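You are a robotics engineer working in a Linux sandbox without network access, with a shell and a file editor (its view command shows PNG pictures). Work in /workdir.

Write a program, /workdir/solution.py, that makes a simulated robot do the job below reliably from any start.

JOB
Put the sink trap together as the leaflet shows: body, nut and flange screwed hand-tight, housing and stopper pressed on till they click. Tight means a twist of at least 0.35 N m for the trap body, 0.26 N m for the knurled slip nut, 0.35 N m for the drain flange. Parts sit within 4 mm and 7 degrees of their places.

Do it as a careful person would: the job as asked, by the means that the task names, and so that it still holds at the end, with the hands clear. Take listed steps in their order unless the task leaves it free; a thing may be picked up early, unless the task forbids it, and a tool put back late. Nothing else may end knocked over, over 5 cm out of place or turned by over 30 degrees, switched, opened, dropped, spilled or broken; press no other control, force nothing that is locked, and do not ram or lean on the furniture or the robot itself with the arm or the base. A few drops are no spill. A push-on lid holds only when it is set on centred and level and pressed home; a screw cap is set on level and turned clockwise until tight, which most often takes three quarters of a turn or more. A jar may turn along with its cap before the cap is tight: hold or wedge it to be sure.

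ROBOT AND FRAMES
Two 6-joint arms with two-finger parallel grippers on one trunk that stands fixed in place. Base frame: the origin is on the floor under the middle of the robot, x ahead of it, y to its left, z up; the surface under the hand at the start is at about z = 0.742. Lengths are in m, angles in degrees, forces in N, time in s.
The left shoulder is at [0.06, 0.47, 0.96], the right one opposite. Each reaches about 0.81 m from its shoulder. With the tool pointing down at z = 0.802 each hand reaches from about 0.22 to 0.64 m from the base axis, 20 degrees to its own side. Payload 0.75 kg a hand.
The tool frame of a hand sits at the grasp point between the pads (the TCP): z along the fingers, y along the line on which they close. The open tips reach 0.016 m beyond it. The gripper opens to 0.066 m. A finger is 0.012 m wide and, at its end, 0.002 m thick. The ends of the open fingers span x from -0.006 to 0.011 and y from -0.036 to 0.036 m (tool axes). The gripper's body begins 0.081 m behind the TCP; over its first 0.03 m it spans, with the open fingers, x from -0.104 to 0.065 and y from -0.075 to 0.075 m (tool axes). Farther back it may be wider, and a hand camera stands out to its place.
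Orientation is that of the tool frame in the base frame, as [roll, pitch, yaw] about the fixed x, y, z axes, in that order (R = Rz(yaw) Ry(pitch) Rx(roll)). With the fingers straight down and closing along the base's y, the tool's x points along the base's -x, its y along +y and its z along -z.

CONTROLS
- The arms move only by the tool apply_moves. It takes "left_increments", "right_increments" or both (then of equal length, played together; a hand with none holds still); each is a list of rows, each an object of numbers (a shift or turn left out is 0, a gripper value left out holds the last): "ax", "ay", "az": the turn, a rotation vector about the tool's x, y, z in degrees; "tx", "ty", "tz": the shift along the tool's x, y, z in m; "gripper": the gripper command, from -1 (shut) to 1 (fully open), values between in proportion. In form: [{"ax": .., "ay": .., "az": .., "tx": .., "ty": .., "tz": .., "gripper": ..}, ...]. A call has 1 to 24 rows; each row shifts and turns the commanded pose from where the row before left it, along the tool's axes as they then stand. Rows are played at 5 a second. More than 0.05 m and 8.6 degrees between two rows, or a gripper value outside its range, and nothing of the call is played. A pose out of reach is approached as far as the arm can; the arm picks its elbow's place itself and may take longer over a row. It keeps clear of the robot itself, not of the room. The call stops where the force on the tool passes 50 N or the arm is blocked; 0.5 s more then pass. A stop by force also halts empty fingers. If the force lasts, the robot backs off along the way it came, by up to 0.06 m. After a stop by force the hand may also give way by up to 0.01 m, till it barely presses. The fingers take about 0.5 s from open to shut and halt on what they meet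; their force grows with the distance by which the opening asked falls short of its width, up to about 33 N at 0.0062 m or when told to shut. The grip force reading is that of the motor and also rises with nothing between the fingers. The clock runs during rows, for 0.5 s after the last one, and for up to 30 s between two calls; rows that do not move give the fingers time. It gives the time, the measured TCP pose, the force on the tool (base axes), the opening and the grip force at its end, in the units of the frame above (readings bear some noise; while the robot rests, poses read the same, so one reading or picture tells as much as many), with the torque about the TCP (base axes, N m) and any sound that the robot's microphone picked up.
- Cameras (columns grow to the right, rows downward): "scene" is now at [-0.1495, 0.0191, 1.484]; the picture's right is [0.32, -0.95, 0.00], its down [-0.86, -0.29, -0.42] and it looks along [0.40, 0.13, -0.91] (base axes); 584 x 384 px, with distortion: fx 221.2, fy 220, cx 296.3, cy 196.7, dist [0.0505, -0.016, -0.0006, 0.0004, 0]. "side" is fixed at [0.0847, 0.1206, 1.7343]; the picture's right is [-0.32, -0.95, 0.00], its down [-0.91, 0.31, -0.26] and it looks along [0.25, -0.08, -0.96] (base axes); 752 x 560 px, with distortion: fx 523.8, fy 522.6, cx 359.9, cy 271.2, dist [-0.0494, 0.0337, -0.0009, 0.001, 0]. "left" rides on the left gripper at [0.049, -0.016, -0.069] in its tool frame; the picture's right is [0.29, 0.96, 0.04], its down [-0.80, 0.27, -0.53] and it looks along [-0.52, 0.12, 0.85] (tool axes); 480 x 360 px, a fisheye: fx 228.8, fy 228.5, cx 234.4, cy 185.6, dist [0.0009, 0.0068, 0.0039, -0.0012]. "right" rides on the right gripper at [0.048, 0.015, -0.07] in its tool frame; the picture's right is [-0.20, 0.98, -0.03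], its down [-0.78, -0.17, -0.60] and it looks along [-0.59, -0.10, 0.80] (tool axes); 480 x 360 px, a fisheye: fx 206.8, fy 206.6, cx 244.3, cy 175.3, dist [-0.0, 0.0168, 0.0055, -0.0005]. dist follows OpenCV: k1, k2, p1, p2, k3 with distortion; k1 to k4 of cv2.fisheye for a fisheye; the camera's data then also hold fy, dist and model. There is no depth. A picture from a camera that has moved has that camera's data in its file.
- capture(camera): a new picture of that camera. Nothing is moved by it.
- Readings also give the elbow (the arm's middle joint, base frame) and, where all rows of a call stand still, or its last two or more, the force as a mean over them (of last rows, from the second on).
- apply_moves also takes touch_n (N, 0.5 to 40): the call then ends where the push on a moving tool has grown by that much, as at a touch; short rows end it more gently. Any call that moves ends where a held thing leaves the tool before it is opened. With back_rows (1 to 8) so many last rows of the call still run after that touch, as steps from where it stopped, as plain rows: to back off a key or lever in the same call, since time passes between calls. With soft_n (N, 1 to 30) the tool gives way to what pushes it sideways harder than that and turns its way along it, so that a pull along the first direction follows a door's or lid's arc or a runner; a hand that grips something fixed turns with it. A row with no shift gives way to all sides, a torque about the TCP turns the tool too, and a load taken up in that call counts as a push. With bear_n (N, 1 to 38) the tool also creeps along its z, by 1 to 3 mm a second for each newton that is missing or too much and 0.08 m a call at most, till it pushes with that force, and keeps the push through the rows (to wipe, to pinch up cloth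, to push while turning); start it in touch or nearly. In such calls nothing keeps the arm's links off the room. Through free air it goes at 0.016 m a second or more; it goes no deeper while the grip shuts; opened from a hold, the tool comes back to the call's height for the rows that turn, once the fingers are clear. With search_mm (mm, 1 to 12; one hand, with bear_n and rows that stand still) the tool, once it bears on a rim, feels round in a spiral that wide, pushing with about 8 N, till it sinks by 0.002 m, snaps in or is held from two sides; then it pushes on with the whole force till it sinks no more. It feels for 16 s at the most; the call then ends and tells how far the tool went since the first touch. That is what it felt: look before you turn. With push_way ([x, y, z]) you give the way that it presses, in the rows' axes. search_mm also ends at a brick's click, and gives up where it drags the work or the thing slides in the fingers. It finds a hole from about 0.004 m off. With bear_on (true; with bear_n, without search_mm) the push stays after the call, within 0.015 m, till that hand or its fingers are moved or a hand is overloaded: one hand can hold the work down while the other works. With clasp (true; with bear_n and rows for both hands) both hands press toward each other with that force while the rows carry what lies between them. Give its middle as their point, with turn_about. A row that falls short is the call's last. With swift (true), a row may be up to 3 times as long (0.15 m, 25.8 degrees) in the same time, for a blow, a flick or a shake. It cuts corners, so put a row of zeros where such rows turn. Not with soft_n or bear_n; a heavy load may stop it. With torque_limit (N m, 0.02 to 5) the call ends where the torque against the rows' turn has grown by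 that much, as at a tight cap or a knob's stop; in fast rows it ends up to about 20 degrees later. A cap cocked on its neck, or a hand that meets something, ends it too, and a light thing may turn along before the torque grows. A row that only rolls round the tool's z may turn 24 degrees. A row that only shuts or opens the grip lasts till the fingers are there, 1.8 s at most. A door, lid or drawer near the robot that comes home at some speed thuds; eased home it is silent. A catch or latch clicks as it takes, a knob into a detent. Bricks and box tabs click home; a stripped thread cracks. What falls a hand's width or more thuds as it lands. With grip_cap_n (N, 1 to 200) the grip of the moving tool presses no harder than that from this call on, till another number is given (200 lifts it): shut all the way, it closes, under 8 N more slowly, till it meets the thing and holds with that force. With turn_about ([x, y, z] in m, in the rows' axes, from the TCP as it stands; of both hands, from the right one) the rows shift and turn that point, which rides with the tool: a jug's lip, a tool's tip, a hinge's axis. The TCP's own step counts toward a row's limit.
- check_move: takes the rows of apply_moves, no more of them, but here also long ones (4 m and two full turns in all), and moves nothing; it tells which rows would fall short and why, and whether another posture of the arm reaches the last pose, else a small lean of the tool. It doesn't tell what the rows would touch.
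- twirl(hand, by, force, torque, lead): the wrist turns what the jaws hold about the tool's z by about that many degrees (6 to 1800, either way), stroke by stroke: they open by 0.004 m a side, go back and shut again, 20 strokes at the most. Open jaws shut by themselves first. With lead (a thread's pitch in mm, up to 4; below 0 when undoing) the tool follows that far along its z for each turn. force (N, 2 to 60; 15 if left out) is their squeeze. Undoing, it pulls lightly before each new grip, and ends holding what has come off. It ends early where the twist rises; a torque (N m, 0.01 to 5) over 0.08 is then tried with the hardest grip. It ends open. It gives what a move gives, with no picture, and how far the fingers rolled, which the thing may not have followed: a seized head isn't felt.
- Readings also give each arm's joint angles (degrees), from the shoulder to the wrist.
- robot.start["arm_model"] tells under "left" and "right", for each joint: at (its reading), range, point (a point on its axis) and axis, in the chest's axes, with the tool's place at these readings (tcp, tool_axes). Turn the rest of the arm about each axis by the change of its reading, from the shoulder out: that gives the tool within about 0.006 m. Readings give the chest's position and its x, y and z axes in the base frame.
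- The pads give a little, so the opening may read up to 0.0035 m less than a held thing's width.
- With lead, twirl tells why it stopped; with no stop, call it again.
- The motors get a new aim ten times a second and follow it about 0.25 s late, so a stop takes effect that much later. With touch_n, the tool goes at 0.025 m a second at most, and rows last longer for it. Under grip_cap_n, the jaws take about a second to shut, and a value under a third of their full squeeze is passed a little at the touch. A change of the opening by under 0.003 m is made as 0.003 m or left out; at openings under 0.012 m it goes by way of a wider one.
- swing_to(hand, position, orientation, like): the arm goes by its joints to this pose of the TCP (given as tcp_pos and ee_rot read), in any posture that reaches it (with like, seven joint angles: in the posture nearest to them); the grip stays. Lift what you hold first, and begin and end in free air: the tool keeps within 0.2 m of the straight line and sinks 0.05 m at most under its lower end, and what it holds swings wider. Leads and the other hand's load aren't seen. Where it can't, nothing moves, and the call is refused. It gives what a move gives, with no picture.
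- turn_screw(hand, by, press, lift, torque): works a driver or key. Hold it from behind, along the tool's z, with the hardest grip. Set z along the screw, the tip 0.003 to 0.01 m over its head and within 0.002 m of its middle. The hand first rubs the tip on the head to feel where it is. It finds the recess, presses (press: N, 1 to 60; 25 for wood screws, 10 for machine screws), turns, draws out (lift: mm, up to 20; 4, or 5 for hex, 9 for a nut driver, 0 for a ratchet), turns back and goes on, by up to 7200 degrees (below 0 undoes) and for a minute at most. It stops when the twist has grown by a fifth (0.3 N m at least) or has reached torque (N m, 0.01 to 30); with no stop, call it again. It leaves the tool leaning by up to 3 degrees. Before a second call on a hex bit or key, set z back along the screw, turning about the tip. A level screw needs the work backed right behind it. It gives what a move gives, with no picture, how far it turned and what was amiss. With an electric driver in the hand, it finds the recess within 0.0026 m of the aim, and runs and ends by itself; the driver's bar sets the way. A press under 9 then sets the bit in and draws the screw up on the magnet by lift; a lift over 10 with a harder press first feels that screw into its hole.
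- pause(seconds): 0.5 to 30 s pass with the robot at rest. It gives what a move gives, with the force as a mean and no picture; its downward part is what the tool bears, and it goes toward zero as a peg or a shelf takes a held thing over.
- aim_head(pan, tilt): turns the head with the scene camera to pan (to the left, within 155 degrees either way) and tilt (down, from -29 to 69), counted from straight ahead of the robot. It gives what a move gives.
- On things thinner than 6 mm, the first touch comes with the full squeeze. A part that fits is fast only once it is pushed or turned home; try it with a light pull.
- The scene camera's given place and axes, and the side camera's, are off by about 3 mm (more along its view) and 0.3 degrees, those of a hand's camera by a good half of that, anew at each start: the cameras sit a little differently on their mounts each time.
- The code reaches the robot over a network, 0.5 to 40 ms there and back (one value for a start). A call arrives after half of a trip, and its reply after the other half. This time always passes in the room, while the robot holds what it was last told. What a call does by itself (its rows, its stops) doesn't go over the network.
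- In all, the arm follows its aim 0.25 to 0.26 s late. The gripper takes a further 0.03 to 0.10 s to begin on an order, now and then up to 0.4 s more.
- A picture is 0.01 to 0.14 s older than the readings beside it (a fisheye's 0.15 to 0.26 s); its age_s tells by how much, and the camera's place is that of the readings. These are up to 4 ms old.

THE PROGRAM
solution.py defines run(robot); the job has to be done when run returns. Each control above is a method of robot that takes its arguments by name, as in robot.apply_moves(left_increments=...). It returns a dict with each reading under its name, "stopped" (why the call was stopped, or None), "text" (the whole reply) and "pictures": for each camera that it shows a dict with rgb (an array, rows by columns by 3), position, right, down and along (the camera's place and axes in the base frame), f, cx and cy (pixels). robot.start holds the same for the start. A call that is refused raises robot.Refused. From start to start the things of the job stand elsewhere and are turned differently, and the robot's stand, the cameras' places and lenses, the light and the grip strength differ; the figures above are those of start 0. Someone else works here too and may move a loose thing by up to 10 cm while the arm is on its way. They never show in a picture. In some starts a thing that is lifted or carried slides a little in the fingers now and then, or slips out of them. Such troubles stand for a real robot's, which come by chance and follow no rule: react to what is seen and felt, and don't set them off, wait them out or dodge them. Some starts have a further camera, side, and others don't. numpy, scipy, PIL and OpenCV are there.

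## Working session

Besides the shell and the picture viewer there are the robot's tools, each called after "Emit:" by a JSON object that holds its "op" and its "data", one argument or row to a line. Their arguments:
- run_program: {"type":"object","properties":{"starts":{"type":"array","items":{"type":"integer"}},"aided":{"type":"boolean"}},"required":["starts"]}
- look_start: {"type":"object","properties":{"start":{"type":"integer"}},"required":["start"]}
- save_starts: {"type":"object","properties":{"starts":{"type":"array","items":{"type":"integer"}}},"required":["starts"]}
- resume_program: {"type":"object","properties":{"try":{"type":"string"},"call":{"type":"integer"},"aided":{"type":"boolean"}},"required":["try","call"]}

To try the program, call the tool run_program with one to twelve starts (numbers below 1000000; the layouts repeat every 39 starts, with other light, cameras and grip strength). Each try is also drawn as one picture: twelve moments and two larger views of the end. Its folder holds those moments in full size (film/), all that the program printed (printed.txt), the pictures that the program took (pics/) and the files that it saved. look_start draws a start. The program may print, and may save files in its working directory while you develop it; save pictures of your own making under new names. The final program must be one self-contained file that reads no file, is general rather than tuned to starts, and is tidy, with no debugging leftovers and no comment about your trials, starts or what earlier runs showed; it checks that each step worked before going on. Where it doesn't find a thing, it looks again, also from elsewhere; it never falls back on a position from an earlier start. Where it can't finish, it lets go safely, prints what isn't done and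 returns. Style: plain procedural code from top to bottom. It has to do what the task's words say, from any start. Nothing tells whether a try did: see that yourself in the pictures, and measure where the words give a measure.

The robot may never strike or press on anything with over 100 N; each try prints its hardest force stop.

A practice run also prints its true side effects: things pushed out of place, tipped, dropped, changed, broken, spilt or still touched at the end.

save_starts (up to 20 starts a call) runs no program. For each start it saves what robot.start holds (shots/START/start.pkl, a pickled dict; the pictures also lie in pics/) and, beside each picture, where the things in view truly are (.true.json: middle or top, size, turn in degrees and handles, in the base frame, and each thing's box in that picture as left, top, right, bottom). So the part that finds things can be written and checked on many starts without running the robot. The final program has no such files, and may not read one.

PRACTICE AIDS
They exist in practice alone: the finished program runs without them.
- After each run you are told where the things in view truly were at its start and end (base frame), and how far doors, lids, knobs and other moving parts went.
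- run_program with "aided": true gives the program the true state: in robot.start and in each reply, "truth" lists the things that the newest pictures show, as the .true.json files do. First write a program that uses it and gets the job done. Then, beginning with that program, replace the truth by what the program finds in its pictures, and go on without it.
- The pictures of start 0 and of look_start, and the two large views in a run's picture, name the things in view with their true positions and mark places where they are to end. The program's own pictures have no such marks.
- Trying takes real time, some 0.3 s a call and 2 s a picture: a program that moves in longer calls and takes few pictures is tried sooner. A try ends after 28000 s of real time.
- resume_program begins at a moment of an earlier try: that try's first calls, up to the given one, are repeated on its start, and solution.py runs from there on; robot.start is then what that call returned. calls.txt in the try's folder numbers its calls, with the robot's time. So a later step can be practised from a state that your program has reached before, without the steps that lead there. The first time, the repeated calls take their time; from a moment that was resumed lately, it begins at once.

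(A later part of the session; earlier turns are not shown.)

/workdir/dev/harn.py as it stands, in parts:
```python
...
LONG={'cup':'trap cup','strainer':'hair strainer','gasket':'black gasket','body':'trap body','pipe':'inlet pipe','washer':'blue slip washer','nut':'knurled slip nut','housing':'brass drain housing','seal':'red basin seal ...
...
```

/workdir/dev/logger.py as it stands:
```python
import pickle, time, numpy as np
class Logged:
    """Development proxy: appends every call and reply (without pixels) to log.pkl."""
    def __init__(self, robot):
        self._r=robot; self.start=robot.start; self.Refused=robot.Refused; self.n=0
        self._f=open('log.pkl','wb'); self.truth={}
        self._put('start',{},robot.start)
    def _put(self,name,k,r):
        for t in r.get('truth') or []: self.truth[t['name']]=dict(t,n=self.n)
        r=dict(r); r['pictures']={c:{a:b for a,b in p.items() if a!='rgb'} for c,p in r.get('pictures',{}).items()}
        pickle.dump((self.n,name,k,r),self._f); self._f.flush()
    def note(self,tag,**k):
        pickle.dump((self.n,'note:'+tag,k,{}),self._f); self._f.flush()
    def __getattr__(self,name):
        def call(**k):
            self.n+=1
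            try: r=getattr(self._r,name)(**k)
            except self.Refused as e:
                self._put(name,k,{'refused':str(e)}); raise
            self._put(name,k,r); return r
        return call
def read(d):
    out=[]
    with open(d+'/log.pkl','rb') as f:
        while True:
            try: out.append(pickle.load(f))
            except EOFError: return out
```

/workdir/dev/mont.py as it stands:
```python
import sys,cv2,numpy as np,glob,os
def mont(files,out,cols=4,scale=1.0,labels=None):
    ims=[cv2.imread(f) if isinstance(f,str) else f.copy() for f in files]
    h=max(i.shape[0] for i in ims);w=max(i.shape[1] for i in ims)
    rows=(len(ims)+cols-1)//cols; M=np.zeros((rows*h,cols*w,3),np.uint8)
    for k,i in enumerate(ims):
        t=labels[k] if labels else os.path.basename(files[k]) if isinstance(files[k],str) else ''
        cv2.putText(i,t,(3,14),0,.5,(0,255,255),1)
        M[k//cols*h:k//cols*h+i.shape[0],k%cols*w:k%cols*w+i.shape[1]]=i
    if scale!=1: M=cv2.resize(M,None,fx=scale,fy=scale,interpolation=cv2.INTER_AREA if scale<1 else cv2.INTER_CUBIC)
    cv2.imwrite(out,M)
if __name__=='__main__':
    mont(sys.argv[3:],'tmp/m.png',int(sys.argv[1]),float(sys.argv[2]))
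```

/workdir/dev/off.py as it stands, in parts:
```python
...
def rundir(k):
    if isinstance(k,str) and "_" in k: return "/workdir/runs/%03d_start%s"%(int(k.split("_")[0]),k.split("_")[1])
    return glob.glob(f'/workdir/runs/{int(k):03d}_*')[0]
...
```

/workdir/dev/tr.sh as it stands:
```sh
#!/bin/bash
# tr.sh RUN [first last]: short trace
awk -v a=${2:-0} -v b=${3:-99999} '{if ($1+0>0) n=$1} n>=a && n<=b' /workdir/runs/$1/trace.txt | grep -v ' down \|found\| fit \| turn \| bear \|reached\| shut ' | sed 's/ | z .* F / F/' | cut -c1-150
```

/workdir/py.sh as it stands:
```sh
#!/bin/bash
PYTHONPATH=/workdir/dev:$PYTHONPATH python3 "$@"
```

```bash
cd /workdir; awk 'NR%6==1' tmp/mem.log | cut -c1-70 | head -12; echo; awk '{if ($1+0>0) n=$1} n>=274 && n<=305' runs/044_start8/trace.txt | grep -v ' down ' | cut -c1-190 | head -30; echo; awk '{if ($1+0>0) n=$1} n>=261 && n<=330' runs/044_start9/trace.txt | cut -c1-190 | tail -n +12 | head -70
```

```text
nohup: failed to run command 'setsid': No such file or directory

274 fit cup x1  score 0.47 moved [-0.06 -0.25  0.03] tilt [-0.00  0.00] z -0.0 | err [-1.22 -0.53  0.90] ttilt 0 yaw -126.0
274 fit cup x1  score 0.47 moved [ 0.04 -0.01  0.02] tilt [-0.00  0.00] z 0.0 | err [-1.18 -0.54  0.92] ttilt 0 yaw -126.0
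274 ring seen 1.0 2.5 0.0 | z 90.8 gap 64.9 F [ 2.00 -2.80 -1.10] Mz -0.04 
  true strainer [ 0.00  0.92  8.49] yaw -93.0 tilt 0 @ 274
  true gasket [  0.92   0.00  40.17] yaw 68.0 tilt 0 @ 274
274 ===== take body right 20.0 38.55 59.53 0.89 | z 308.2 gap 66.0 F [ 0.50  0.20 -1.90] Mz -0.03 
280 fit body x1  score 0.36 moved [ 0.50  0.67 -0.12] tilt [-0.00  0.00] z 0.6 | err [ 1.16  2.65  1.73] ttilt 0 yaw -159.0
296 shut w 43.4 | z 46.9 gap 40.7 F [-2.56 -2.24  2.28] Mz -0.04 
298 fit body x1 held score 0.34 moved [ 0.03  0.16 -0.45] tilt [ 0.35  0.40] z 19.3 | err [ 0.73  3.21  1.05] ttilt 0 yaw -159.0
298 fit body x1 held score 0.36 moved [ 0.16  0.19 -2.47] tilt [ 1.08  1.19] z 17.5 | err [ 1.24  3.66 -0.97] ttilt 0 yaw -159.0
302 fit body x1 held score 0.40 moved [ 0.18 -0.14 -0.63] tilt [ 2.69  5.43] z 65.1 | err [-0.99 -0.31 -2.20] ttilt 5 yaw -138.0
302 fit body x1 held score 0.40 moved [ 0.21 -0.16 -0.69] tilt [ 2.67  5.49] z 65.1 | err [-0.97 -0.30 -2.26] ttilt 5 yaw -138.0
302 fit cup x1  score 0.43 moved [ 0.27  0.15 -0.18] tilt [-0.00  0.00] z -0.2 | err [-0.91 -0.39  0.74] ttilt 0 yaw -126.0
302 fit cup x1  score 0.45 moved [ 0.06 -0.02 -0.17] tilt [-0.00  0.00] z -0.3 | err [-0.85 -0.41  0.56] ttilt 0 yaw -126.0
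303 TROUBLE the right arm was stopped: stopped in row 7 (right hand): the held thing left the tool; the commanded pose is now the measured one ['add_part', 'set_on', 'travel', 'follow', 'dri
  true cup [ 364.00   33.00  737.79] yaw -125.0 tilt 0 @ 304
  true strainer [ 0.92  0.00  8.49] yaw -97.0 tilt 0 @ 304
  true gasket [-0.92  0.00 40.17] yaw 69.0 tilt 0 @ 304
  true body [-0.11 -0.48 50.53] yaw -140.0 tilt 0 @ 304
  true pipe [ 77.41  75.57   0.48] yaw 81.0 tilt 0 @ 304
  true washer [  13.82  160.36    7.33] yaw 104.0 tilt 0 @ 304
  true nut [ -58.98 -166.81    0.41] yaw 178.0 tilt 0 @ 304
  true housing [ 170.49 -275.56    0.05] yaw 67.0 tilt 0 @ 304
  true seal [ 12.90  82.02   7.75] yaw 87.0 tilt 0 @ 304
  true flange [  12.90 -101.38    0.75] yaw 38.0 tilt 0 @ 304
  true stopper [ -66.35 -258.05    2.02] yaw 22.0 tilt 0 @ 304
  found body 0.00 [ 356.43   33.62   81.65] tilt 0
  found pipe 0.61 [441.15 119.70  -0.31] tilt 0
  found washer 0.88 [ 370.19  209.90    6.10] tilt 0
  found nut 0.72 [ 297.06 -145.76    0.66] tilt 0

274   down want 2.2 miss [ 0.31 -0.45  3.63] push 0.7 | z 65.7 gap 55.4 F [ 0.40 -1.20  1.30] Mz -0.02 
275   down want 2.0 miss [ 0.09 -0.04  1.93] push 0.5 | z 64.1 gap 55.4 F [ 0.10 -0.10  1.90] Mz -0.03 
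276   down want 1.9 miss [ 0.11  0.04 -0.77] push 0.0 | z 61.4 gap 55.4 F [ 0.70  0.60  1.90] Mz -0.05 
277   down want 2.0 miss [ 0.20 -0.35 10.13] push 0.3 | z 60.1 gap 55.4 F [ 0.30 -0.20  1.30] Mz -0.01 
278   down want 2.0 miss [ 0.04 -0.28  7.82] push 0.0 | z 57.8 gap 55.4 F [ 1.30 -0.10  0.40] Mz -0.03 
279   down want 2.0 miss [ 0.43 -0.37  6.23] push 0.2 | z 56.3 gap 55.4 F [ 0.60 -0.50  1.80] Mz -0.02 
280   down want 2.1 miss [ 0.19 -0.32  3.82] push 0.0 | z 53.9 gap 55.4 F [ 0.20 -1.10  1.80] Mz -0.05 
281   down want 2.0 miss [-0.80  0.76  1.10] push 0.0 | z 51.3 gap 55.4 F [ 0.80  0.20  1.10] Mz 0.01 
282   down want 1.2 miss [-0.82  0.78  0.99] push 1.1 | z 51.2 gap 55.4 F [ 0.10 -0.20  2.20] Mz -0.01 
283   down want 1.2 miss [-0.62  0.67 -0.59] push 0.4 | z 49.6 gap 55.4 F [ 0.60 -1.20  1.80] Mz -0.03 
284 shut w 41.1 | z 49.3 gap 39.6 F [-1.59  1.14  2.71] Mz 0.01 
286 fit body x1 held score 0.44 moved [ 0.54 -0.93 -0.71] tilt [ 0.75 -0.28] z 19.4 | err [ 0.83  0.27  0.07] ttilt 1 yaw 153.0
286 fit body x1 held score 0.45 moved [ 0.64 -1.03 -0.91] tilt [ 0.81 -0.33] z 19.2 | err [ 0.95  0.14 -0.13] ttilt 1 yaw 153.0
290 fit body x1 held score 0.42 moved [ 0.14  0.01 -0.12] tilt [ 0.72 -0.40] z 63.1 | err [ 1.27 -0.44 -0.02] ttilt 0 yaw 151.0
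290 fit body x1 held score 0.42 moved [ 0.06 -0.08  0.01] tilt [ 0.66  0.17] z 63.2 | err [ 1.16 -0.24  0.11] ttilt 0 yaw 151.0
290 fit cup x1  score 0.47 moved [ 0.40 -0.41  0.10] tilt [-0.00  0.00] z 0.5 | err [ 0.51  0.13  0.57] ttilt 0 yaw 1.0
290 fit cup x1  score 0.50 moved [-0.01 -0.02  0.08] tilt [-0.00  0.00] z 0.6 | err [ 0.50  0.10  0.65] ttilt 0 yaw 1.0
294   down want 2.0 miss [-1.78  6.72  4.08] push 0.0 | z 108.2 gap 39.6 F [-3.10  4.90 -2.30] Mz 0.01 
295   down want 2.0 miss [-3.25  5.84  0.86] push 0.0 | z 105.0 gap 39.6 F [-2.50  6.10 -1.30] Mz -0.06 
296   down want 1.2 miss [-2.86  5.44 -0.02] push 0.2 | z 104.2 gap 39.6 F [-4.30  6.50 -1.80] Mz 0.01 
299   down want 2.0 miss [ 7.20 -3.62 12.30] push 0.0 | z 116.2 gap 39.6 F [ 1.20 -1.40  0.00] Mz -0.01 
300   down want 2.0 miss [ 1.73 -6.75  9.90] push 0.0 | z 113.9 gap 39.6 F [ 0.00  0.20  0.80] Mz -0.02 
301   down want 2.0 miss [ 4.80 -3.78  7.09] push 0.0 | z 111.1 gap 39.6 F [ 1.10 -1.60 -1.10] Mz 0.01 
302   down want 2.8 miss [ 0.92 -5.25  5.45] push 0.6 | z 109.5 gap 39.6 F [-0.50 -0.30 -1.20] Mz -0.01 
303   down want 2.2 miss [ 4.68 -3.17  3.57] push 0.4 | z 107.7 gap 39.6 F [-0.10 -1.00 -0.30] Mz 0.00 
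304   down want 2.0 miss [-0.41 -5.27  0.75] push 0.0 | z 105.0 gap 39.6 F [ 0.00  0.30  0.00] Mz 0.00 
307   down want 2.0 miss [ 2.99 -0.47 11.42] push 0.0 | z 115.3 gap 39.6 F [ 1.10 -0.80 -0.60] Mz 0.00 
308   down want 2.0 miss [ 1.29 -0.49  8.90] push 0.0 | z 112.9 gap 39.6 F [ 0.60 -0.40 -1.20] Mz -0.04 
309   down want 2.1 miss [-0.01 -0.06  6.00] push 0.0 | z 110.1 gap 39.6 F [ 1.10 -1.10 -0.60] Mz 0.01 
310   down want 2.4 miss [ 0.42 -0.90  5.43] push 1.8 | z 109.5 gap 39.6 F [ 0.20 -0.90 -0.10] Mz 0.05 
311   down want 2.0 miss [ 0.06 -0.02  2.42] push 0.4 | z 106.6 gap 39.6 F [ 0.80 -1.30 -0.10] Mz 0.02 
312   down want 2.0 miss [ 0.42 -0.20  1.31] push 0.7 | z 105.5 gap 39.6 F [ 1.00 -0.50  0.10] Mz -0.01 
313   down want 1.3 miss [ 0.06 -0.51  0.92] push 1.6 | z 105.1 gap 39.6 F [ 0.00 -0.50 -0.30] Mz 0.00 
314   down want 1.2 miss [-0.55 -0.12 -1.19] push 0.3 | z 103.1 gap 39.6 F [ 0.90 -0.50 -0.10] Mz 0.02 
315 fit body x1 held score 0.39 moved [ 1.38 -0.27 -0.05] tilt [-0.85 -0.39] z 54.3 | err [ 0.98 -0.74 -1.13] ttilt 1 yaw 152.0
315 fit body x1 held score 0.39 moved [ 1.31 -0.01  0.78] tilt [-1.46  0.17] z 55.1 | err [ 0.60 -0.19 -0.30] ttilt 1 yaw 152.0
316   down want 2.0 miss [-0.05 -0.58  4.92] push 0.1 | z 101.4 gap 39.6 F [ 0.60 -0.20 -0.30] Mz 0.02 
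317   down want 2.0 miss [ 0.34 -0.65  3.54] push 0.4 | z 100.1 gap 39.6 F [-1.20 -1.20  1.10] Mz 0.02 
318   down want 2.0 miss [ 1.20 -1.47  3.18] push 2.0 | z 99.7 gap 39.6 F [ 0.20 -3.20  2.70] Mz -0.01 
319   down want 2.0 miss [ 1.46 -2.77  2.94] push 3.8 | z 99.5 gap 39.6 F [ 2.20 -2.50  5.60] Mz 0.00 
319 rests 0.94 | z 99.5 gap 39.6 F [ 2.20 -2.50  5.60] Mz 0.00 
328 fit body x1  score 0.13 moved [-3.64 -1.43 -0.02] tilt [ 0.00  0.00] z 49.8 | err [23.38 -8.14 54.22] ttilt 90 yaw 89.0
328 fit body x1  score 0.14 moved [27.28 29.62 -0.02] tilt [ 0.00  0.00] z 49.7 | err [ 50.66  21.48  54.20] ttilt 90 yaw 89.0
328 fit body x1  score 0.14 moved [-0.03 -0.01 -0.90] tilt [ 0.00  0.00] z 48.9 | err [ 50.63  21.46  53.31] ttilt 90 yaw 89.0
328 TROUBLE the body doesn't show where it was ['add_part', 'screw', 'look_down', 'check_trap']
  true cup [419.00 -57.00 741.29] yaw 1.0 tilt 0 @ 329
  true strainer [ 0.00 -1.95  9.06] yaw 54.0 tilt 0 @ 329
  true gasket [ 0.00 -0.97 40.08] yaw 107.0 tilt 0 @ 329
  true body [-46.27 -29.38  -2.97] yaw 89.0 tilt 90 @ 329
  true pipe [  20.44  134.34    0.18] yaw -139.0 tilt 0 @ 329
  true washer [-37.97 261.87   7.42] yaw 78.0 tilt 0 @ 329
  true nut [-117.79  -22.39    0.45] yaw 124.0 tilt 0 @ 329
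  true housing [ 140.19 -173.28    0.66] yaw 77.0 tilt 0 @ 329
  true seal [-39.91 185.94   7.90] yaw -93.0 tilt 0 @ 329
  true flange [ -58.41 -124.61   -0.08] yaw -81.0 tilt 0 @ 329
  true stopper [-142.13 -145.05   -3.52] yaw 30.0 tilt 0 @ 329
  found pipe 0.73 [ 444.43   81.86    0.40] tilt 0
  found washer 0.88 [ 383.90  212.10    7.03] tilt 0
  found nut 0.89 [303.17 -79.49  -0.61] tilt 0
  found housing 0.81 [ 567.90 -234.19    1.79] tilt 0
  found seal 1.03 [ 382.67  134.70    7.16] tilt 0
  found flange 0.95 [ 364.11 -184.54    0.35] tilt 0
  found stopper 0.78 [ 278.03 -205.71   -6.33] tilt 0
  found trap 0.16 [428.22 -62.07  -2.53] tilt 0
  found trap 0.16 [ 210.10 -326.05    4.11] tilt 0
  found trap 0.15 [ 270.28 -131.80   -4.00] tilt 0
  found trap 0.13 [ 213.78 -249.47    3.09] tilt 0
  found trap 0.12 [ 546.02 -284.21   -2.68] tilt 0
  found trap 0.10 [ 315.38 -275.82    0.88] tilt 0
  found trap 0.49 [288.71 -23.22  25.20] tilt 88
```

```bash
cd /workdir && dev/tr.sh 044_start7 180 560 | head -40; echo; dev/tr.sh 044_start4 185 800 | grep -v "true" | head -60
```

```text
180 ===== take gasket left 0.0 319.4 -43.04 0.65 F[-0.80 -0.90 -2.60] Mz 0.05 
218 hooked [  1.00   0.95 -10.10] [-0.68 -0.73 -0.00] F[ 0.10 -0.50  2.30] Mz 0.03 
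225 ring seen 0.5 3.16 71.57 F[-0.70  1.10 -1.70] Mz -0.06 
249 ring felt -2.69 F[  0.90   0.50  14.60] Mz 0.08 
257 ring seen -1.0 2.12 -45.0 F[ 1.30 -1.30 -2.10] Mz -0.01 
280 ring felt -2.76 F[  1.20   0.80  13.50] Mz 0.05 
288 ring seen -1.0 2.12 -45.0 F[ 4.20 -4.10 -1.00] Mz 0.01 
314 ring felt -2.74 F[-2.50  2.20 18.10] Mz -0.02 
323 ring seen -1.0 1.12 -26.57 F[-4.50  4.50  0.20] Mz 0.01 
346 ring felt -2.79 F[-0.50 -0.50 15.30] Mz 0.03 
354 ring seen -1.0 2.12 -45.0 F[ 4.50 -4.60 -1.20] Mz -0.01 
378 ring felt -2.5 F[-3.00  1.40 18.00] Mz 0.02 
387 ring seen -2.0 1.12 -26.57 F[-4.90  3.70  0.00] Mz -0.06 
411 ring felt -2.59 F[ 1.30 -1.90 14.20] Mz -0.03 
420 ring seen -1.5 0.5 0.0 F[ 3.30 -2.80 -0.70] Mz -0.01 
443 ring felt -2.63 F[  0.40   0.40  15.30] Mz 0.04 
451 ring seen -1.0 1.12 -26.57 F[ 1.00 -1.70 -1.20] Mz 0.00 
484 ring felt -2.67 F[-5.00  6.00 14.30] Mz 0.08 
492 ring seen -1.5 1.5 0.0 F[ 3.40 -3.60 -0.70] Mz -0.02 
515 ring felt -2.63 F[-1.20 -0.10 15.70] Mz 0.01 
524 ring seen -1.0 2.12 -45.0 F[-3.00  3.30 -0.60] Mz 0.01 
549 ring felt -2.69 F[-1.20  1.40 17.30] Mz 0.04 
552 TROUBLE the gasket isn't felt in its seat ['add_part', 'seat_ring']
  true cup [ 447.00  105.00  737.76] yaw 95.0 tilt 0 @ 553
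  true strainer [ 1.07  1.07  8.01] yaw 135.0 tilt 0 @ 553
  true gasket [34.33 46.13 -0.17] yaw 36.0 tilt 180 @ 553
  true body [  85.35 -142.85    0.15] yaw -83.0 tilt 0 @ 553
  true pipe [-91.19 -27.89   0.30] yaw 41.0 tilt 0 @ 553
  true washer [-100.84  146.97    7.98] yaw 96.0 tilt 0 @ 553
  true nut [-160.92 -302.53   -1.24] yaw -27.0 tilt 11 @ 553
  true housing [ -40.77 -400.15    0.06] yaw -72.0 tilt 0 @ 553
  true seal [-94.41  52.57   8.55] yaw -76.0 tilt 0 @ 553
  true flange [ -53.64 -208.12   -0.59] yaw 105.0 tilt 0 @ 553
  true stopper [ 100.84 -266.05    1.13] yaw -65.0 tilt 0 @ 553

185 ===== take gasket left 30.0 113.44 -58.57 2.32 F[ 0.80 -0.10 -2.40] Mz 0.02 
244 ===== take gasket left 30.0 113.27 -58.55 2.47 F[ 1.29 -0.01 -1.70] Mz 0.00 
292 hooked [  1.06   0.98 -10.20] [-0.85 -0.52 -0.00] F[ 0.70 -2.80  1.50] Mz 0.02 
301 ring seen 7.0 3.35 26.57 F[-1.40 -1.90  1.40] Mz 0.01 
323 ring felt 3.01 F[-1.10 -0.40 14.20] Mz 0.00 
331 ring seen 4.0 1.12 63.43 F[-0.70  0.50  0.20] Mz -0.02 
351 ring felt 3.08 F[-2.60 -3.80 15.50] Mz -0.05 
360 ring seen 3.5 1.8 56.31 F[ 1.60  2.30 -1.90] Mz 0.04 
396 ring felt 2.13 F[-0.60 -0.70 15.20] Mz 0.02 
404 ring seen 3.5 1.12 63.43 F[ 1.80  2.50 -2.30] Mz -0.03 
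425 ring felt 2.11 F[-2.60 -3.10 14.60] Mz -0.08 
434 ring seen 3.5 1.58 71.57 F[ 0.00 -0.40  0.80] Mz 0.04 
460 ring felt 2.03 F[-1.60 -2.40 14.80] Mz -0.02 
468 ring seen 3.5 1.12 63.43 F[ 2.80  1.70 -2.00] Mz 0.02 
488 ring felt 2.54 F[-7.00 -7.30 15.70] Mz -0.06 
496 ring seen 3.5 1.12 63.43 F[ 4.50  4.70 -1.50] Mz 0.00 
516 ring felt 1.68 F[-4.70 -3.30 17.30] Mz -0.01 
525 ring seen 3.0 1.8 56.31 F[ 3.90  3.30 -1.90] Mz 0.02 
555 ring felt 1.66 F[-2.90 -2.40 17.30] Mz -0.05 
564 ring seen 3.0 1.8 56.31 F[ 0.40  0.80 -2.20] Mz -0.01 
590 ring felt 1.28 F[ 0.30 -0.60 15.10] Mz -0.03 
598 ring seen 3.0 1.8 56.31 F[ 2.50  2.90 -1.60] Mz 0.01 
617 ring felt 1.44 F[-1.10 -1.70 14.00] Mz -0.05 
620 TROUBLE the gasket isn't felt in its seat ['add_part', 'seat_ring']
670 ring seen 3.0 1.8 56.31 F[ 0.00  0.60  0.20] Mz -0.04 
690 ring felt 1.61 F[-5.90 -5.00 14.30] Mz -0.06 
699 ring seen 3.0 1.8 56.31 F[ 2.20  1.20 -2.50] Mz 0.04 
721 ring felt 1.37 F[-6.90 -7.70 16.40] Mz 0.00 
730 ring seen 3.0 1.8 56.31 F[ 1.50  0.10 -0.70] Mz -0.03 
759 ring felt 1.56 F[-8.40 -6.70 15.80] Mz -0.05 
767 ring seen 3.0 1.8 56.31 F[ 0.90  1.30 -2.30] Mz 0.02 
787 ring felt 1.08 F[-0.70 -2.10 15.40] Mz -0.01 
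796 ring seen 2.0 2.24 63.43 F[-1.20 -1.10  0.30] Mz 0.00 
796 ===== take body left 40.0 -36.06 -58.03 2.69 F[ 1.10 -0.70 -1.80] Mz 0.00 
```

```bash
cd /workdir && cat tmp/r1.py; for s in 15 8 1 2 6 9; do echo "== $s"; grep -h "ring \|hooked\|===== take \(gasket\|washer\|seal\)" runs/044_start$s/trace.txt | sed 's/ | z .*//' | tr '\n' ';' | sed 's/ring seen 0.0 0.0 0.0/-/g; s/===== /\n/g' | cut -c1-600; echo; done
```

```text
from off import *
k=sys.argv[1]; a,b=int(sys.argv[2]),int(sys.argv[3]); name=LONG[sys.argv[4]]
st=sorted(glob.glob('/workdir/runs/*_start%s/state_*.pkl'%k.split('_')[1]))[-1]
job=pickle.load(open(st,'rb')); job.truth={}
job,shots=load(k,job); ims=[];lab=[]; c=None
for s in shots:
    t=s.truth.get(name)
    if t: c=np.array(t['centre'])+job.off
    if a<=s.n<=b and c is not None:
        ims.append(crop(s,c,.045,260)[0]); lab.append('%d %s'%(s.n,t and (t['centre'][2],t.get('tilt'),t['yaw'])))
mont(ims[:24],'/workdir/tmp/m.png',6,1,lab[:24])
last=None
for n,nm,kw,r in read(rundir(k)):
    T={t['name']:t for t in r.get('truth') or []}
    if a<=n<=b and name in T and 'trap cup' in T:
        g,c=T[name],T['trap cup']; v=(*np.round(np.subtract(g['centre'],c['centre'])*1000).astype(int).tolist(),g.get('tilt'),c.get('tilt'))
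        if v!=last: print('%d:%s'%(n,v),end=' '); last=v
== 15
180 
take gasket left 0.0 -31.61 -57.15 0.63;222 hooked [ 1.22  0.70 -8.83] [-0.84 -0.54 -0.00];229 ring seen 1.0 1.0 0.0;268 ring felt -0.08;276 ring seen 1.0 3.16 -71.57;589 
take washer left 10.0 289.06 -57.0 0.67;634 hooked [  1.79   1.48 -10.43] [-0.84 -0.54 -0.00];641 -;664 ring felt 0.03;672 -;1076 
take seal left 20.0 281.09 -57.08 1.47;1114 hooked [  1.48   0.06 -10.24] [-0.84 -0.54 -0.00];1121 -;1135 ring felt -0.01;1143 -;

== 8
183 
take gasket left 0.0 316.19 -55.49 0.65;222 hooked [  0.18   0.15 -10.37] [-0.82 -0.57 -0.00];229 ring seen 1.0 2.24 26.57;266 ring felt 0.92;274 ring seen 1.0 2.5 0.0;

== 1
241 
take gasket left 20.0 108.7 -58.88 1.22;288 hooked [-0.54  0.64 -8.77] [-0.86 -0.52 -0.00];298 ring seen 7.0 2.55 11.31;319 ring felt 0.93;327 ring seen 6.5 3.0 0.0;354 ring seen 6.5 4.74 18.43;380 ring felt 1.0;388 ring seen 0.5 3.54 -171.87;697 
take washer left 30.0 113.11 -58.87 1.44;734 hooked [ 0.81  1.13 -9.51] [-0.86 -0.52 -0.00];743 -;766 ring felt 0.22;774 -;1146 
take seal left 30.0 74.1 -59.15 1.53;1185 hooked [ 1.35  1.26 -9.26] [-0.86 -0.51 -0.00];1194 -;1211 ring felt 0.32;1219 -;

== 2
182 
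take gasket left 30.0 107.45 -57.51 2.64;244 
take gasket left 30.0 106.61 -57.45 2.69;308 
take gasket left 30.0 106.4 -57.46 2.72;348 hooked [ 0.81  0.83 -9.49] [-0.84 -0.54 -0.00];357 ring seen 6.5 3.61 56.31;390 ring felt 0.38;399 ring seen 2.0 1.8 33.69;707 
take washer left 40.0 96.33 -57.38 2.4;745 hooked [ 2.31  0.75 -9.62] [-0.84 -0.54 -0.00];754 -;777 ring felt -0.1;786 -;1159 
take seal right 30.0 405.85 46.76 1.73;1199 hooked [ 1.51 -0.62 -9.68] [-0.73  0.69  0.00];1206 -;1222 ring felt 0.1;1230 -;

== 6
183 
take gasket left 30.0 107.12 -56.73 7.7;224 hooked [ 0.56 -0.13 -8.75] [-0.84 -0.55 -0.00];233 ring seen 6.5 2.83 -45.0;258 ring felt -0.52;266 ring seen 0.5 2.69 68.2;613 
take washer left 40.0 203.04 -57.17 3.02;666 hooked [  1.32   1.44 -10.08] [-0.84 -0.54 -0.00];675 -;700 ring felt -0.62;709 -;

== 9
182 
take gasket left 30.0 107.7 -58.75 1.79;220 hooked [ 1.02 -0.46 -8.94] [-0.85 -0.52 -0.00];229 ring seen 6.0 3.16 108.43;252 ring felt -1.36;261 ring seen 0.5 2.12 -45.0;
```

```bash
cd /workdir && ./py.sh tmp/r1.py 44_7 195 260 gasket; cp tmp/m.png tmp/m1.png; echo; awk '{if ($1+0>0) n=$1} n>=196 && n<=226' runs/044_start7/trace.txt | cut -c1-170;  ./py.sh tmp/r1.py 44_4 285 440 gasket
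```

```text
195:(-92, 218, -14, 4, 0) 196:(-92, 218, 11, 5, 0) 198:(-14, -58, 55, 28, 0) 200:(0, -68, 46, 4, 0) 202:(-1, -1, 62, 9, 0) 203:(-1, -1, 47, 9, 0) 204:(-1, 0, 45, 9, 0) 205:(-1, 0, 43, 9, 0) 206:(-1, 0, 41, 9, 0) 207:(-1, 0, 38, 9, 0) 208:(-1, 0, 37, 9, 0) 209:(-1, 0, 34, 9, 0) 210:(-1, 0, 33, 9, 0) 212:(-2, 1, 31, 9, 0) 213:(-2, 1, 28, 9, 0) 214:(-2, 0, 26, 9, 0) 215:(-2, 0, 25, 9, 0) 217:(-2, 0, 24, 9, 0) 218:(0, 1, 23, 9, 0) 219:(0, 0, 23, 9, 0) 220:(14, 18, 3, 82, 0) 240:(21, 22, 4, 64, 0) 241:(16, 19, 2, 84, 0) 242:(16, 18, 0, 85, 0) 243:(15, 18, 0, 85, 0) 247:(16, 18, 0, 85, 0) 249:(16, 17, 0, 85, 0) 250:(15, 17, 0, 85, 0) 251:(18, 20, 0, 94, 0) 252:(36, 40, -23, 180, 0) 
197 fit gasket x1 held score 0.62 moved [-0.08 -2.15  0.92] tilt [ 3.98  4.54] z 33.9 | err [ 1.37 -1.89 -1.88] ttilt 5 yaw -106.0
197 fit gasket x1 held score 0.66 moved [-0.04 -1.43  2.75] tilt [ 2.70  2.92] z 35.9 | err [ 1.37 -1.21 -0.04] ttilt 5 yaw -106.0
201 fit gasket x1 held score 0.73 moved [-0.26  0.65  0.45] tilt [-17.42  22.74] z 82.1 | err [ 0.28 -1.44 -1.39] ttilt 4 yaw -109.0
201 fit gasket x1 held score 0.74 moved [-0.38  0.92  0.79] tilt [-18.16  22.37] z 82.5 | err [ 0.29 -1.33 -0.97] ttilt 4 yaw -109.0
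201 fit cup x1  score 0.59 moved [-0.04  0.10 -0.23] tilt [-0.00 -0.00] z -0.5 | err [ 0.41 -0.01 -0.08] ttilt 0 yaw 93.0
201 fit cup x1  score 0.59 moved [ 0.02  0.01 -0.16] tilt [-0.00 -0.00] z -0.6 | err [ 0.43 -0.00 -0.24] ttilt 0 yaw 93.0
204   down want 2.0 miss [ 0.03 -0.44 11.61] push 0.0 | z 76.2 gap 3.0 F [ 0.00 -1.00  1.50] Mz 0.02 
205   down want 2.0 miss [ 0.23 -0.14  9.93] push 0.2 | z 74.4 gap 3.0 F [ 1.90 -0.60  2.10] Mz 0.03 
206   down want 2.0 miss [ 0.26  0.32  7.72] push 0.0 | z 72.0 gap 3.0 F [ 1.40 -0.40  1.50] Mz 0.01 
207   down want 2.4 miss [ 0.26 -0.07  5.12] push 0.0 | z 69.3 gap 3.0 F [ 0.50 -1.30  1.90] Mz 0.03 
208   down want 2.0 miss [ 0.46  0.03  3.62] push 0.3 | z 67.6 gap 3.0 F [ 0.70 -0.80  1.10] Mz 0.03 
209   down want 2.0 miss [ 0.38  0.00  0.93] push 0.0 | z 64.7 gap 3.0 F [ 1.00 -1.60  1.40] Mz 0.01 
210   down want 1.2 miss [ 0.38  0.00  0.33] push 0.6 | z 64.1 gap 3.0 F [ 1.20 -1.70  1.00] Mz 0.05 
211 fit gasket x1 held score 0.56 moved [-0.03  0.11 -0.03] tilt [-4.86 -5.23] z 59.5 | err [ 0.98 -0.74 -0.08] ttilt 9 yaw -108.0
211 fit gasket x1 held score 0.56 moved [-0.03  0.11 -0.06] tilt [-4.88 -5.23] z 59.4 | err [ 0.98 -0.75 -0.11] ttilt 9 yaw -108.0
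212   down want 2.0 miss [-0.35  0.86  6.57] push 0.0 | z 61.2 gap 3.0 F [ 1.10 -1.10  1.80] Mz 0.05 
213   down want 2.0 miss [-0.66  0.86  3.70] push 0.0 | z 58.1 gap 3.0 F [ 0.10  0.40  2.30] Mz 0.01 
214   down want 2.0 miss [-1.05  0.45  2.10] push 0.2 | z 56.4 gap 3.0 F [-0.20 -0.30  1.80] Mz 0.03 
215   down want 2.0 miss [-0.42  0.03  1.21] push 1.3 | z 55.4 gap 3.0 F [ 1.70 -1.80  2.00] Mz 0.06 
216   down want 1.2 miss [-0.31 -0.06  0.89] push 2.2 | z 55.1 gap 3.0 F [ 1.10 -1.60  2.10] Mz 0.04 
217   down want 1.2 miss [-0.41 -0.06 -0.40] push 1.1 | z 53.7 gap 3.0 F [ 0.60 -0.60  2.30] Mz 0.06 
218 hooked [  1.00   0.95 -10.10] [-0.68 -0.73 -0.00] | z 53.0 gap 3.0 F [ 0.10 -0.50  2.30] Mz 0.03 
225 fit cup x1  score 0.44 moved [-0.09 -1.68  0.05] tilt [-0.00 -0.00] z -0.6 | err [ 0.34 -1.68 -0.19] ttilt 0 yaw 95.0
225 fit cup x1  score 0.44 moved [ 0.06  0.07  0.06] tilt [-0.00 -0.00] z -0.5 | err [ 0.40 -1.60 -0.13] ttilt 0 yaw 95.0
225 ring seen 0.5 3.16 71.57 | z 98.7 gap 65.9 F [-0.70  1.10 -1.70] Mz -0.06 
285:(-1, 0, 34, 8, 0) 286:(-1, 1, 30, 8, 0) 287:(-1, 2, 28, 8, 0) 288:(-2, 1, 27, 8, 0) 290:(-2, 0, 26, 8, 0) 291:(-2, 0, 25, 7, 0) 292:(0, 0, 24, 7, 0) 293:(-1, 0, 21, 9, 0) 294:(0, 1, 21, 9, 0) 316:(0, 1, 21, 7, 2) 317:(1, 1, 21, 6, 3) 318:(1, 0, 20, 6, 2) 319:(0, 0, 19, 6, 2) 320:(0, 0, 19, 7, 0) 321:(0, 1, 19, 6, 0) 322:(0, 1, 18, 5, 0) 323:(0, 0, 17, 3, 0) 348:(0, 0, 17, 3, 1) 349:(1, 1, 17, 3, 1) 350:(0, 1, 16, 3, 1) 351:(0, 1, 17, 3, 1) 352:(0, 1, 17, 2, 0) 353:(1, 1, 17, 3, 0) 393:(0, 1, 17, 1, 0) 394:(0, 1, 16, 1, 0) 424:(0, 1, 16, 0, 0) 426:(0, 0, 16, 0, 0) 
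```

View /workdir/tmp/m1.png

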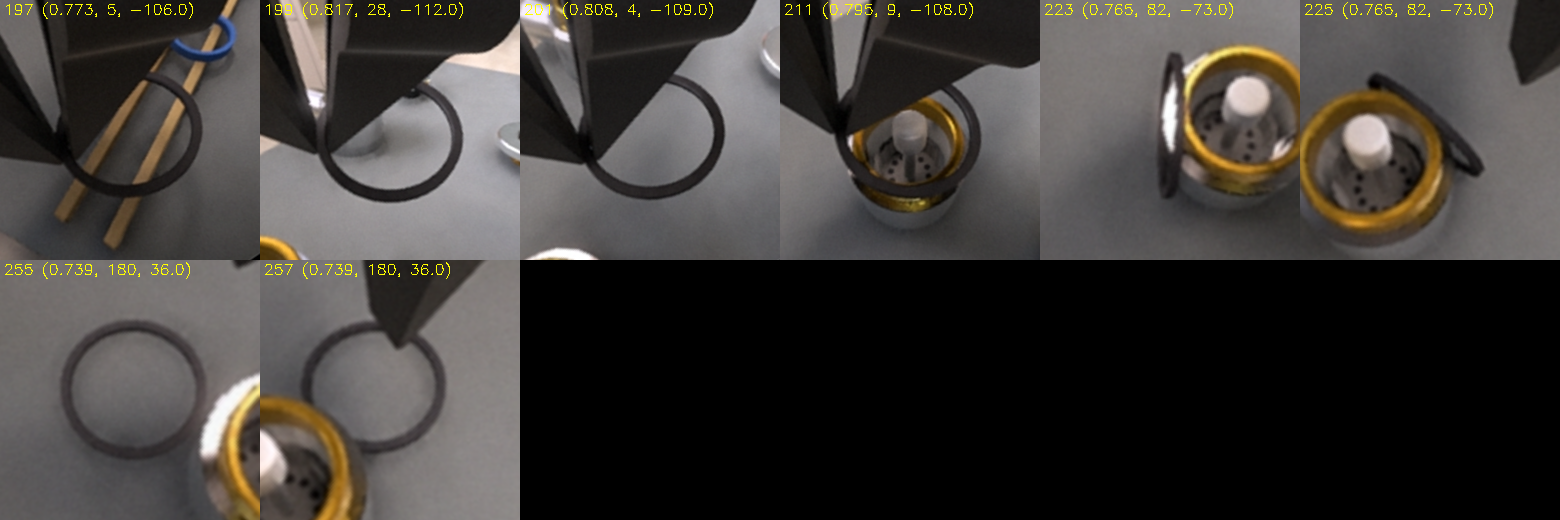

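View /workdir/tmp/m.png

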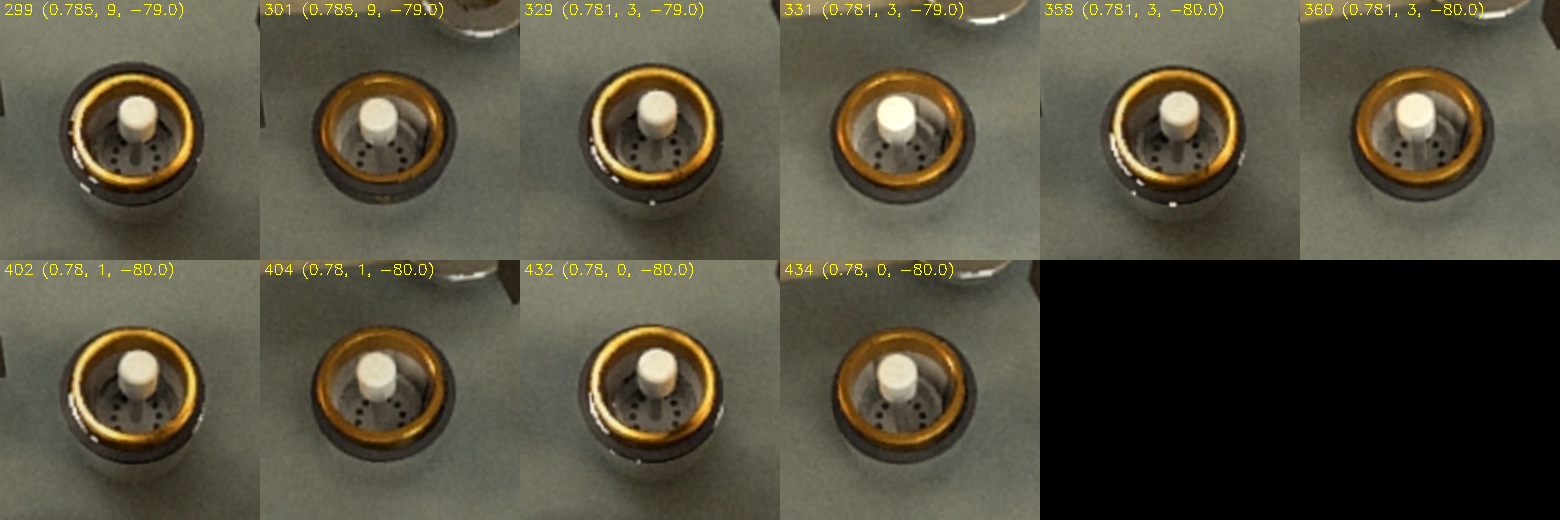

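```bash
cd /workdir && cat > tmp/q2.py <<'EOF'
from off import *
k=sys.argv[1]; a,b=int(sys.argv[2]),int(sys.argv[3]); names=sys.argv[4:]
for n,name,kw,r in read(rundir(k)):
    if a<=n<=b and 'left_tcp_pos' in r:
        h=[x for x in('left','right') if x+'_increments' in kw or kw.get('camera')==x or kw.get('hand')==x]; h=h[0] if h else 'left'
        rows=kw.get(h+'_increments',[])
        T={t['name']:t for t in r.get('truth') or []}
        print(n,name[:5],h[0],len(rows),'t%.1f'%r['t'],np.array(r[h+'_tcp_pos'])*1000,'gap',r[h+'_finger_gap'],'gf',r[h+'_gripper_force'],'F',r[h+'_wrist_force'],r.get('heard') or '',*[(x,(np.array(T[LONG[x]]['centre'])*1000).round().astype(int).tolist(),T[LONG[x]].get('tilt'),T[LONG[x]]['yaw']) for x in names if LONG[x] in T])
EOF
./py.sh tmp/q2.py 44_7 215 221 gasket cup strainer; ./py.sh tmp/q2.py 44_9 316 324 body cup;  ./py.sh tmp/q2.py 44_4 290 295 gasket cup strainer
```

```text
215 apply l 1 t244.2 [ 458.30  123.40  804.50] gap 0.003 gf 32.9 F [1.7, -1.8, 2.0]  ('gasket', [441, 110, 787], 9, -108.0) ('cup', [443, 110, 762], 0, 93.0) ('strainer', [442, 110, 771], 0, 131.0)
216 apply l 1 t244.9 [ 458.40  123.30  804.20] gap 0.003 gf 32.6 F [1.1, -1.6, 2.1]  ('gasket', [441, 110, 787], 9, -108.0) ('cup', [443, 110, 762], 0, 93.0) ('strainer', [442, 110, 771], 0, 131.0)
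217 apply l 1 t245.6 [ 458.30  123.30  802.90] gap 0.003 gf 32.9 F [0.6, -0.6, 2.3]  ('gasket', [441, 110, 786], 9, -108.0) ('cup', [443, 110, 762], 0, 93.0) ('strainer', [442, 110, 771], 0, 131.0)
218 apply l 3 t246.7 [ 459.70  124.30  802.20] gap 0.003 gf 33.2 F [0.1, -0.5, 2.3]  ('gasket', [443, 111, 785], 9, -108.0) ('cup', [443, 110, 762], 0, 94.0) ('strainer', [442, 110, 771], 0, 131.0)
219 apply l 1 t247.6 [ 462.60  126.90  802.50] gap 0.013 gf 0.1 F [-0.2, -0.9, 6.3]  ('gasket', [443, 110, 785], 9, -108.0) ('cup', [443, 110, 762], 0, 94.0) ('strainer', [442, 109, 771], 0, 131.0)
220 apply l 7 t249.5 [ 462.50  126.60  835.00] gap 0.0131 gf 0.0 F [0.5, 0.6, -2.4]  ('gasket', [457, 128, 765], 82, -73.0) ('cup', [443, 110, 762], 0, 95.0) ('strainer', [443, 111, 771], 0, 135.0)
221 apply l 1 t250.7 [ 462.90  126.80  836.10] gap 0.0659 gf 0.1 F [0.7, 0.0, -2.4]  ('gasket', [457, 128, 765], 82, -73.0) ('cup', [443, 110, 762], 0, 95.0) ('strainer', [443, 111, 771], 0, 135.0)
316 apply l 1 t388.3 [396.20 -90.30 860.00] gap 0.0396 gf 33.0 F [0.6, -0.2, -0.3]  ('body', [392, -103, 824], 1, 152.0) ('cup', [419, -58, 768], 0, 1.0)
317 apply l 1 t389.0 [396.60 -90.20 858.60] gap 0.0396 gf 32.7 F [-1.2, -1.2, 1.1]  ('body', [392, -103, 824], 1, 151.0) ('cup', [419, -58, 768], 0, 1.0)
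318 apply l 1 t389.9 [397.20 -90.70 858.20] gap 0.0396 gf 33.3 F [0.2, -3.2, 2.7]  ('body', [392, -104, 823], 1, 151.0) ('cup', [419, -58, 768], 0, 1.0)
319 apply l 1 t390.6 [397.00 -91.80 857.90] gap 0.0396 gf 32.8 F [2.2, -2.5, 5.6]  ('body', [392, -104, 823], 2, 151.0) ('cup', [419, -58, 768], 0, 1.0)
320 apply l 1 t392.3 [397.00 -91.90 857.90] gap 0.0554 gf 0.1 F [0.4, -0.5, 0.6]  ('body', [362, -58, 776], 90, -91.0) ('cup', [419, -57, 768], 0, 1.0)
321 apply l 7 t394.2 [397.40 -93.20 896.20] gap 0.0554 gf 0.1 F [0.1, -1.0, -2.0]  ('body', [361, -87, 767], 90, 89.0) ('cup', [419, -57, 768], 0, 1.0)
322 apply l 24 t399.7 [  493.90   420.70  1067.00] gap 0.0554 gf 0.0 F [4.5, -0.7, 1.0]  ('body', [361, -87, 767], 90, 89.0) ('cup', [419, -57, 768], 0, 1.0)
323 apply l 11 t402.4 [  433.70   503.90  1089.60] gap 0.0554 gf 0.1 F [6.0, -0.3, 0.4]  ('body', [361, -87, 767], 90, 89.0) ('cup', [419, -57, 768], 0, 1.0)
324 apply r 1 t403.1 [ 432.30 -438.20 1082.60] gap 0.066 gf 0.2 F [3.0, 0.5, 1.0]  ('body', [361, -87, 767], 90, 89.0) ('cup', [419, -57, 768], 0, 1.0)
290 apply l 1 t371.7 [429.50 -89.70 808.90] gap 0.0023 gf 33.4 F [-0.6, 1.2, 1.6]  ('gasket', [407, -109, 790], 8, -81.0) ('cup', [409, -109, 764], 0, -112.0) ('strainer', [410, -111, 774], 0, 40.0)
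291 apply l 1 t372.4 [429.60 -89.80 807.40] gap 0.0023 gf 33.3 F [-2.0, 1.9, 2.0]  ('gasket', [407, -109, 789], 7, -81.0) ('cup', [409, -109, 764], 0, -112.0) ('strainer', [410, -111, 773], 0, 40.0)
292 apply l 3 t373.5 [431.10 -89.20 806.70] gap 0.0023 gf 32.8 F [0.7, -2.8, 1.5]  ('gasket', [409, -109, 788], 7, -81.0) ('cup', [409, -109, 764], 0, -112.0) ('strainer', [410, -111, 773], 0, 40.0)
293 apply l 1 t374.4 [431.20 -88.10 805.00] gap 0.0133 gf 0.1 F [-3.8, 5.4, 0.1]  ('gasket', [409, -109, 785], 9, -80.0) ('cup', [410, -109, 764], 0, -112.0) ('strainer', [410, -111, 774], 0, 40.0)
294 apply l 7 t376.4 [430.50 -88.50 838.70] gap 0.0133 gf 0.0 F [1.0, -0.7, -1.8]  ('gasket', [410, -109, 785], 9, -79.0) ('cup', [410, -110, 764], 0, -111.0) ('strainer', [411, -111, 774], 0, 41.0)
295 apply l 24 t381.8 [  509.10   405.00  1051.50] gap 0.0133 gf 0.1 F [5.8, -0.4, 0.8]  ('gasket', [410, -109, 785], 9, -79.0) ('cup', [410, -110, 764], 0, -111.0) ('strainer', [411, -111, 774], 0, 41.0)
```

```bash
cd /workdir && ./py.sh tmp/q2.py 44_9 286 300 body cup | cut -c1-170; ./py.sh tmp/q2.py 44_8 296 303 body cup | cut -c1-170
```

```text
287 apply l 11 t358.6 [437.60 -38.10 871.00] gap 0.0396 gf 33.1 F [4.9, -7.2, -3.2]  ('body', [432, -51, 835], 1, 151.0) ('cup', [398, -94, 768], 0, 1.0)
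289 apply l 12 t361.7 [ 360.60 -145.20  873.40] gap 0.0396 gf 33.3 F [0.6, -1.2, -0.3]  ('body', [355, -158, 838], 0, 151.0) ('cup', [398, -94, 768], 0, 1.0)
291 apply l 7 t364.3 [384.50 -95.00 849.00] gap 0.0396 gf 32.8 F [14.5, -29.8, -4.3]  ('body', [379, -106, 813], 3, 150.0) ('cup', [418, -59, 768], 0, 1.0)
292 apply l 9 t366.7 [401.30 -85.50 892.30] gap 0.0396 gf 33.0 F [1.1, -1.4, -5.0]  ('body', [397, -98, 857], 1, 152.0) ('cup', [419, -58, 768], 0, 1.0)
293 apply l 5 t368.2 [398.20 -84.30 869.20] gap 0.0396 gf 32.9 F [-2.8, 4.0, -1.3]  ('body', [393, -97, 834], 1, 152.0) ('cup', [419, -58, 768], 0, 1.0)
294 apply l 1 t368.9 [396.80 -84.80 867.10] gap 0.0396 gf 33.3 F [-3.1, 4.9, -2.3]  ('body', [392, -97, 832], 1, 152.0) ('cup', [419, -58, 768], 0, 1.0)
295 apply l 1 t369.6 [395.40 -85.80 863.90] gap 0.0396 gf 33.2 F [-2.5, 6.1, -1.3]  ('body', [391, -98, 828], 2, 152.0) ('cup', [419, -58, 768], 0, 1.0)
296 apply l 1 t370.3 [395.80 -86.20 863.00] gap 0.0396 gf 33.2 F [-4.3, 6.5, -1.8]  ('body', [391, -98, 827], 2, 152.0) ('cup', [419, -58, 768], 0, 1.0)
297 apply l 7 t372.2 [400.60 -94.70 889.60] gap 0.0396 gf 33.3 F [-4.2, 7.8, -2.4]  ('body', [396, -107, 854], 2, 151.0) ('cup', [419, -58, 768], 0, 1.0)
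298 apply l 5 t373.8 [400.80 -96.30 877.20] gap 0.0396 gf 32.7 F [0.1, -1.2, -0.2]  ('body', [396, -110, 842], 2, 151.0) ('cup', [419, -58, 768], 0, 1.0)
299 apply l 1 t374.5 [404.70 -93.30 875.10] gap 0.0396 gf 33.2 F [1.2, -1.4, 0.0]  ('body', [400, -106, 840], 2, 151.0) ('cup', [419, -58, 768], 0, 1.0)
300 apply l 1 t375.2 [399.40 -96.30 872.70] gap 0.0396 gf 32.6 F [0.0, 0.2, 0.8]  ('body', [395, -110, 838], 2, 151.0) ('cup', [419, -58, 768], 0, 1.0)
296 apply r 1 t321.1 [ 536.80 -101.70  804.40] gap 0.0407 gf 32.7 F [-2.4, -2.8, 2.7]  ('body', [540, -110, 768], 0, -159.0) ('cup', [364, 33, 766], 0, -126.0)
297 apply r 6 t322.8 [ 536.40 -100.30  825.20] gap 0.0407 gf 32.6 F [3.0, 2.2, -5.1]  ('body', [540, -109, 789], 0, -159.0) ('cup', [364, 33, 766], 0, -126.0)
299 apply r 12 t326.6 [ 428.00   21.10  875.40] gap 0.0407 gf 32.6 F [-5.6, -6.3, -3.1]  ('body', [433, 12, 841], 5, -138.0) ('cup', [364, 33, 766], 0, -126.0)
301 apply r 10 t329.2 [ 324.60   83.80  877.50] gap 0.0407 gf 33.4 F [0.2, 0.4, -1.2]  ('body', [329, 75, 844], 5, -138.0) ('cup', [364, 33, 766], 0, -126.0)
303 apply r 7 t332.3 [ 364.10   30.70  893.80] gap 0.0 gf 25.7 F [0.5, 0.7, 0.6]  ('body', [371, 24, 823], 0, -140.0) ('cup', [364, 33, 766], 0, -125.0)
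```

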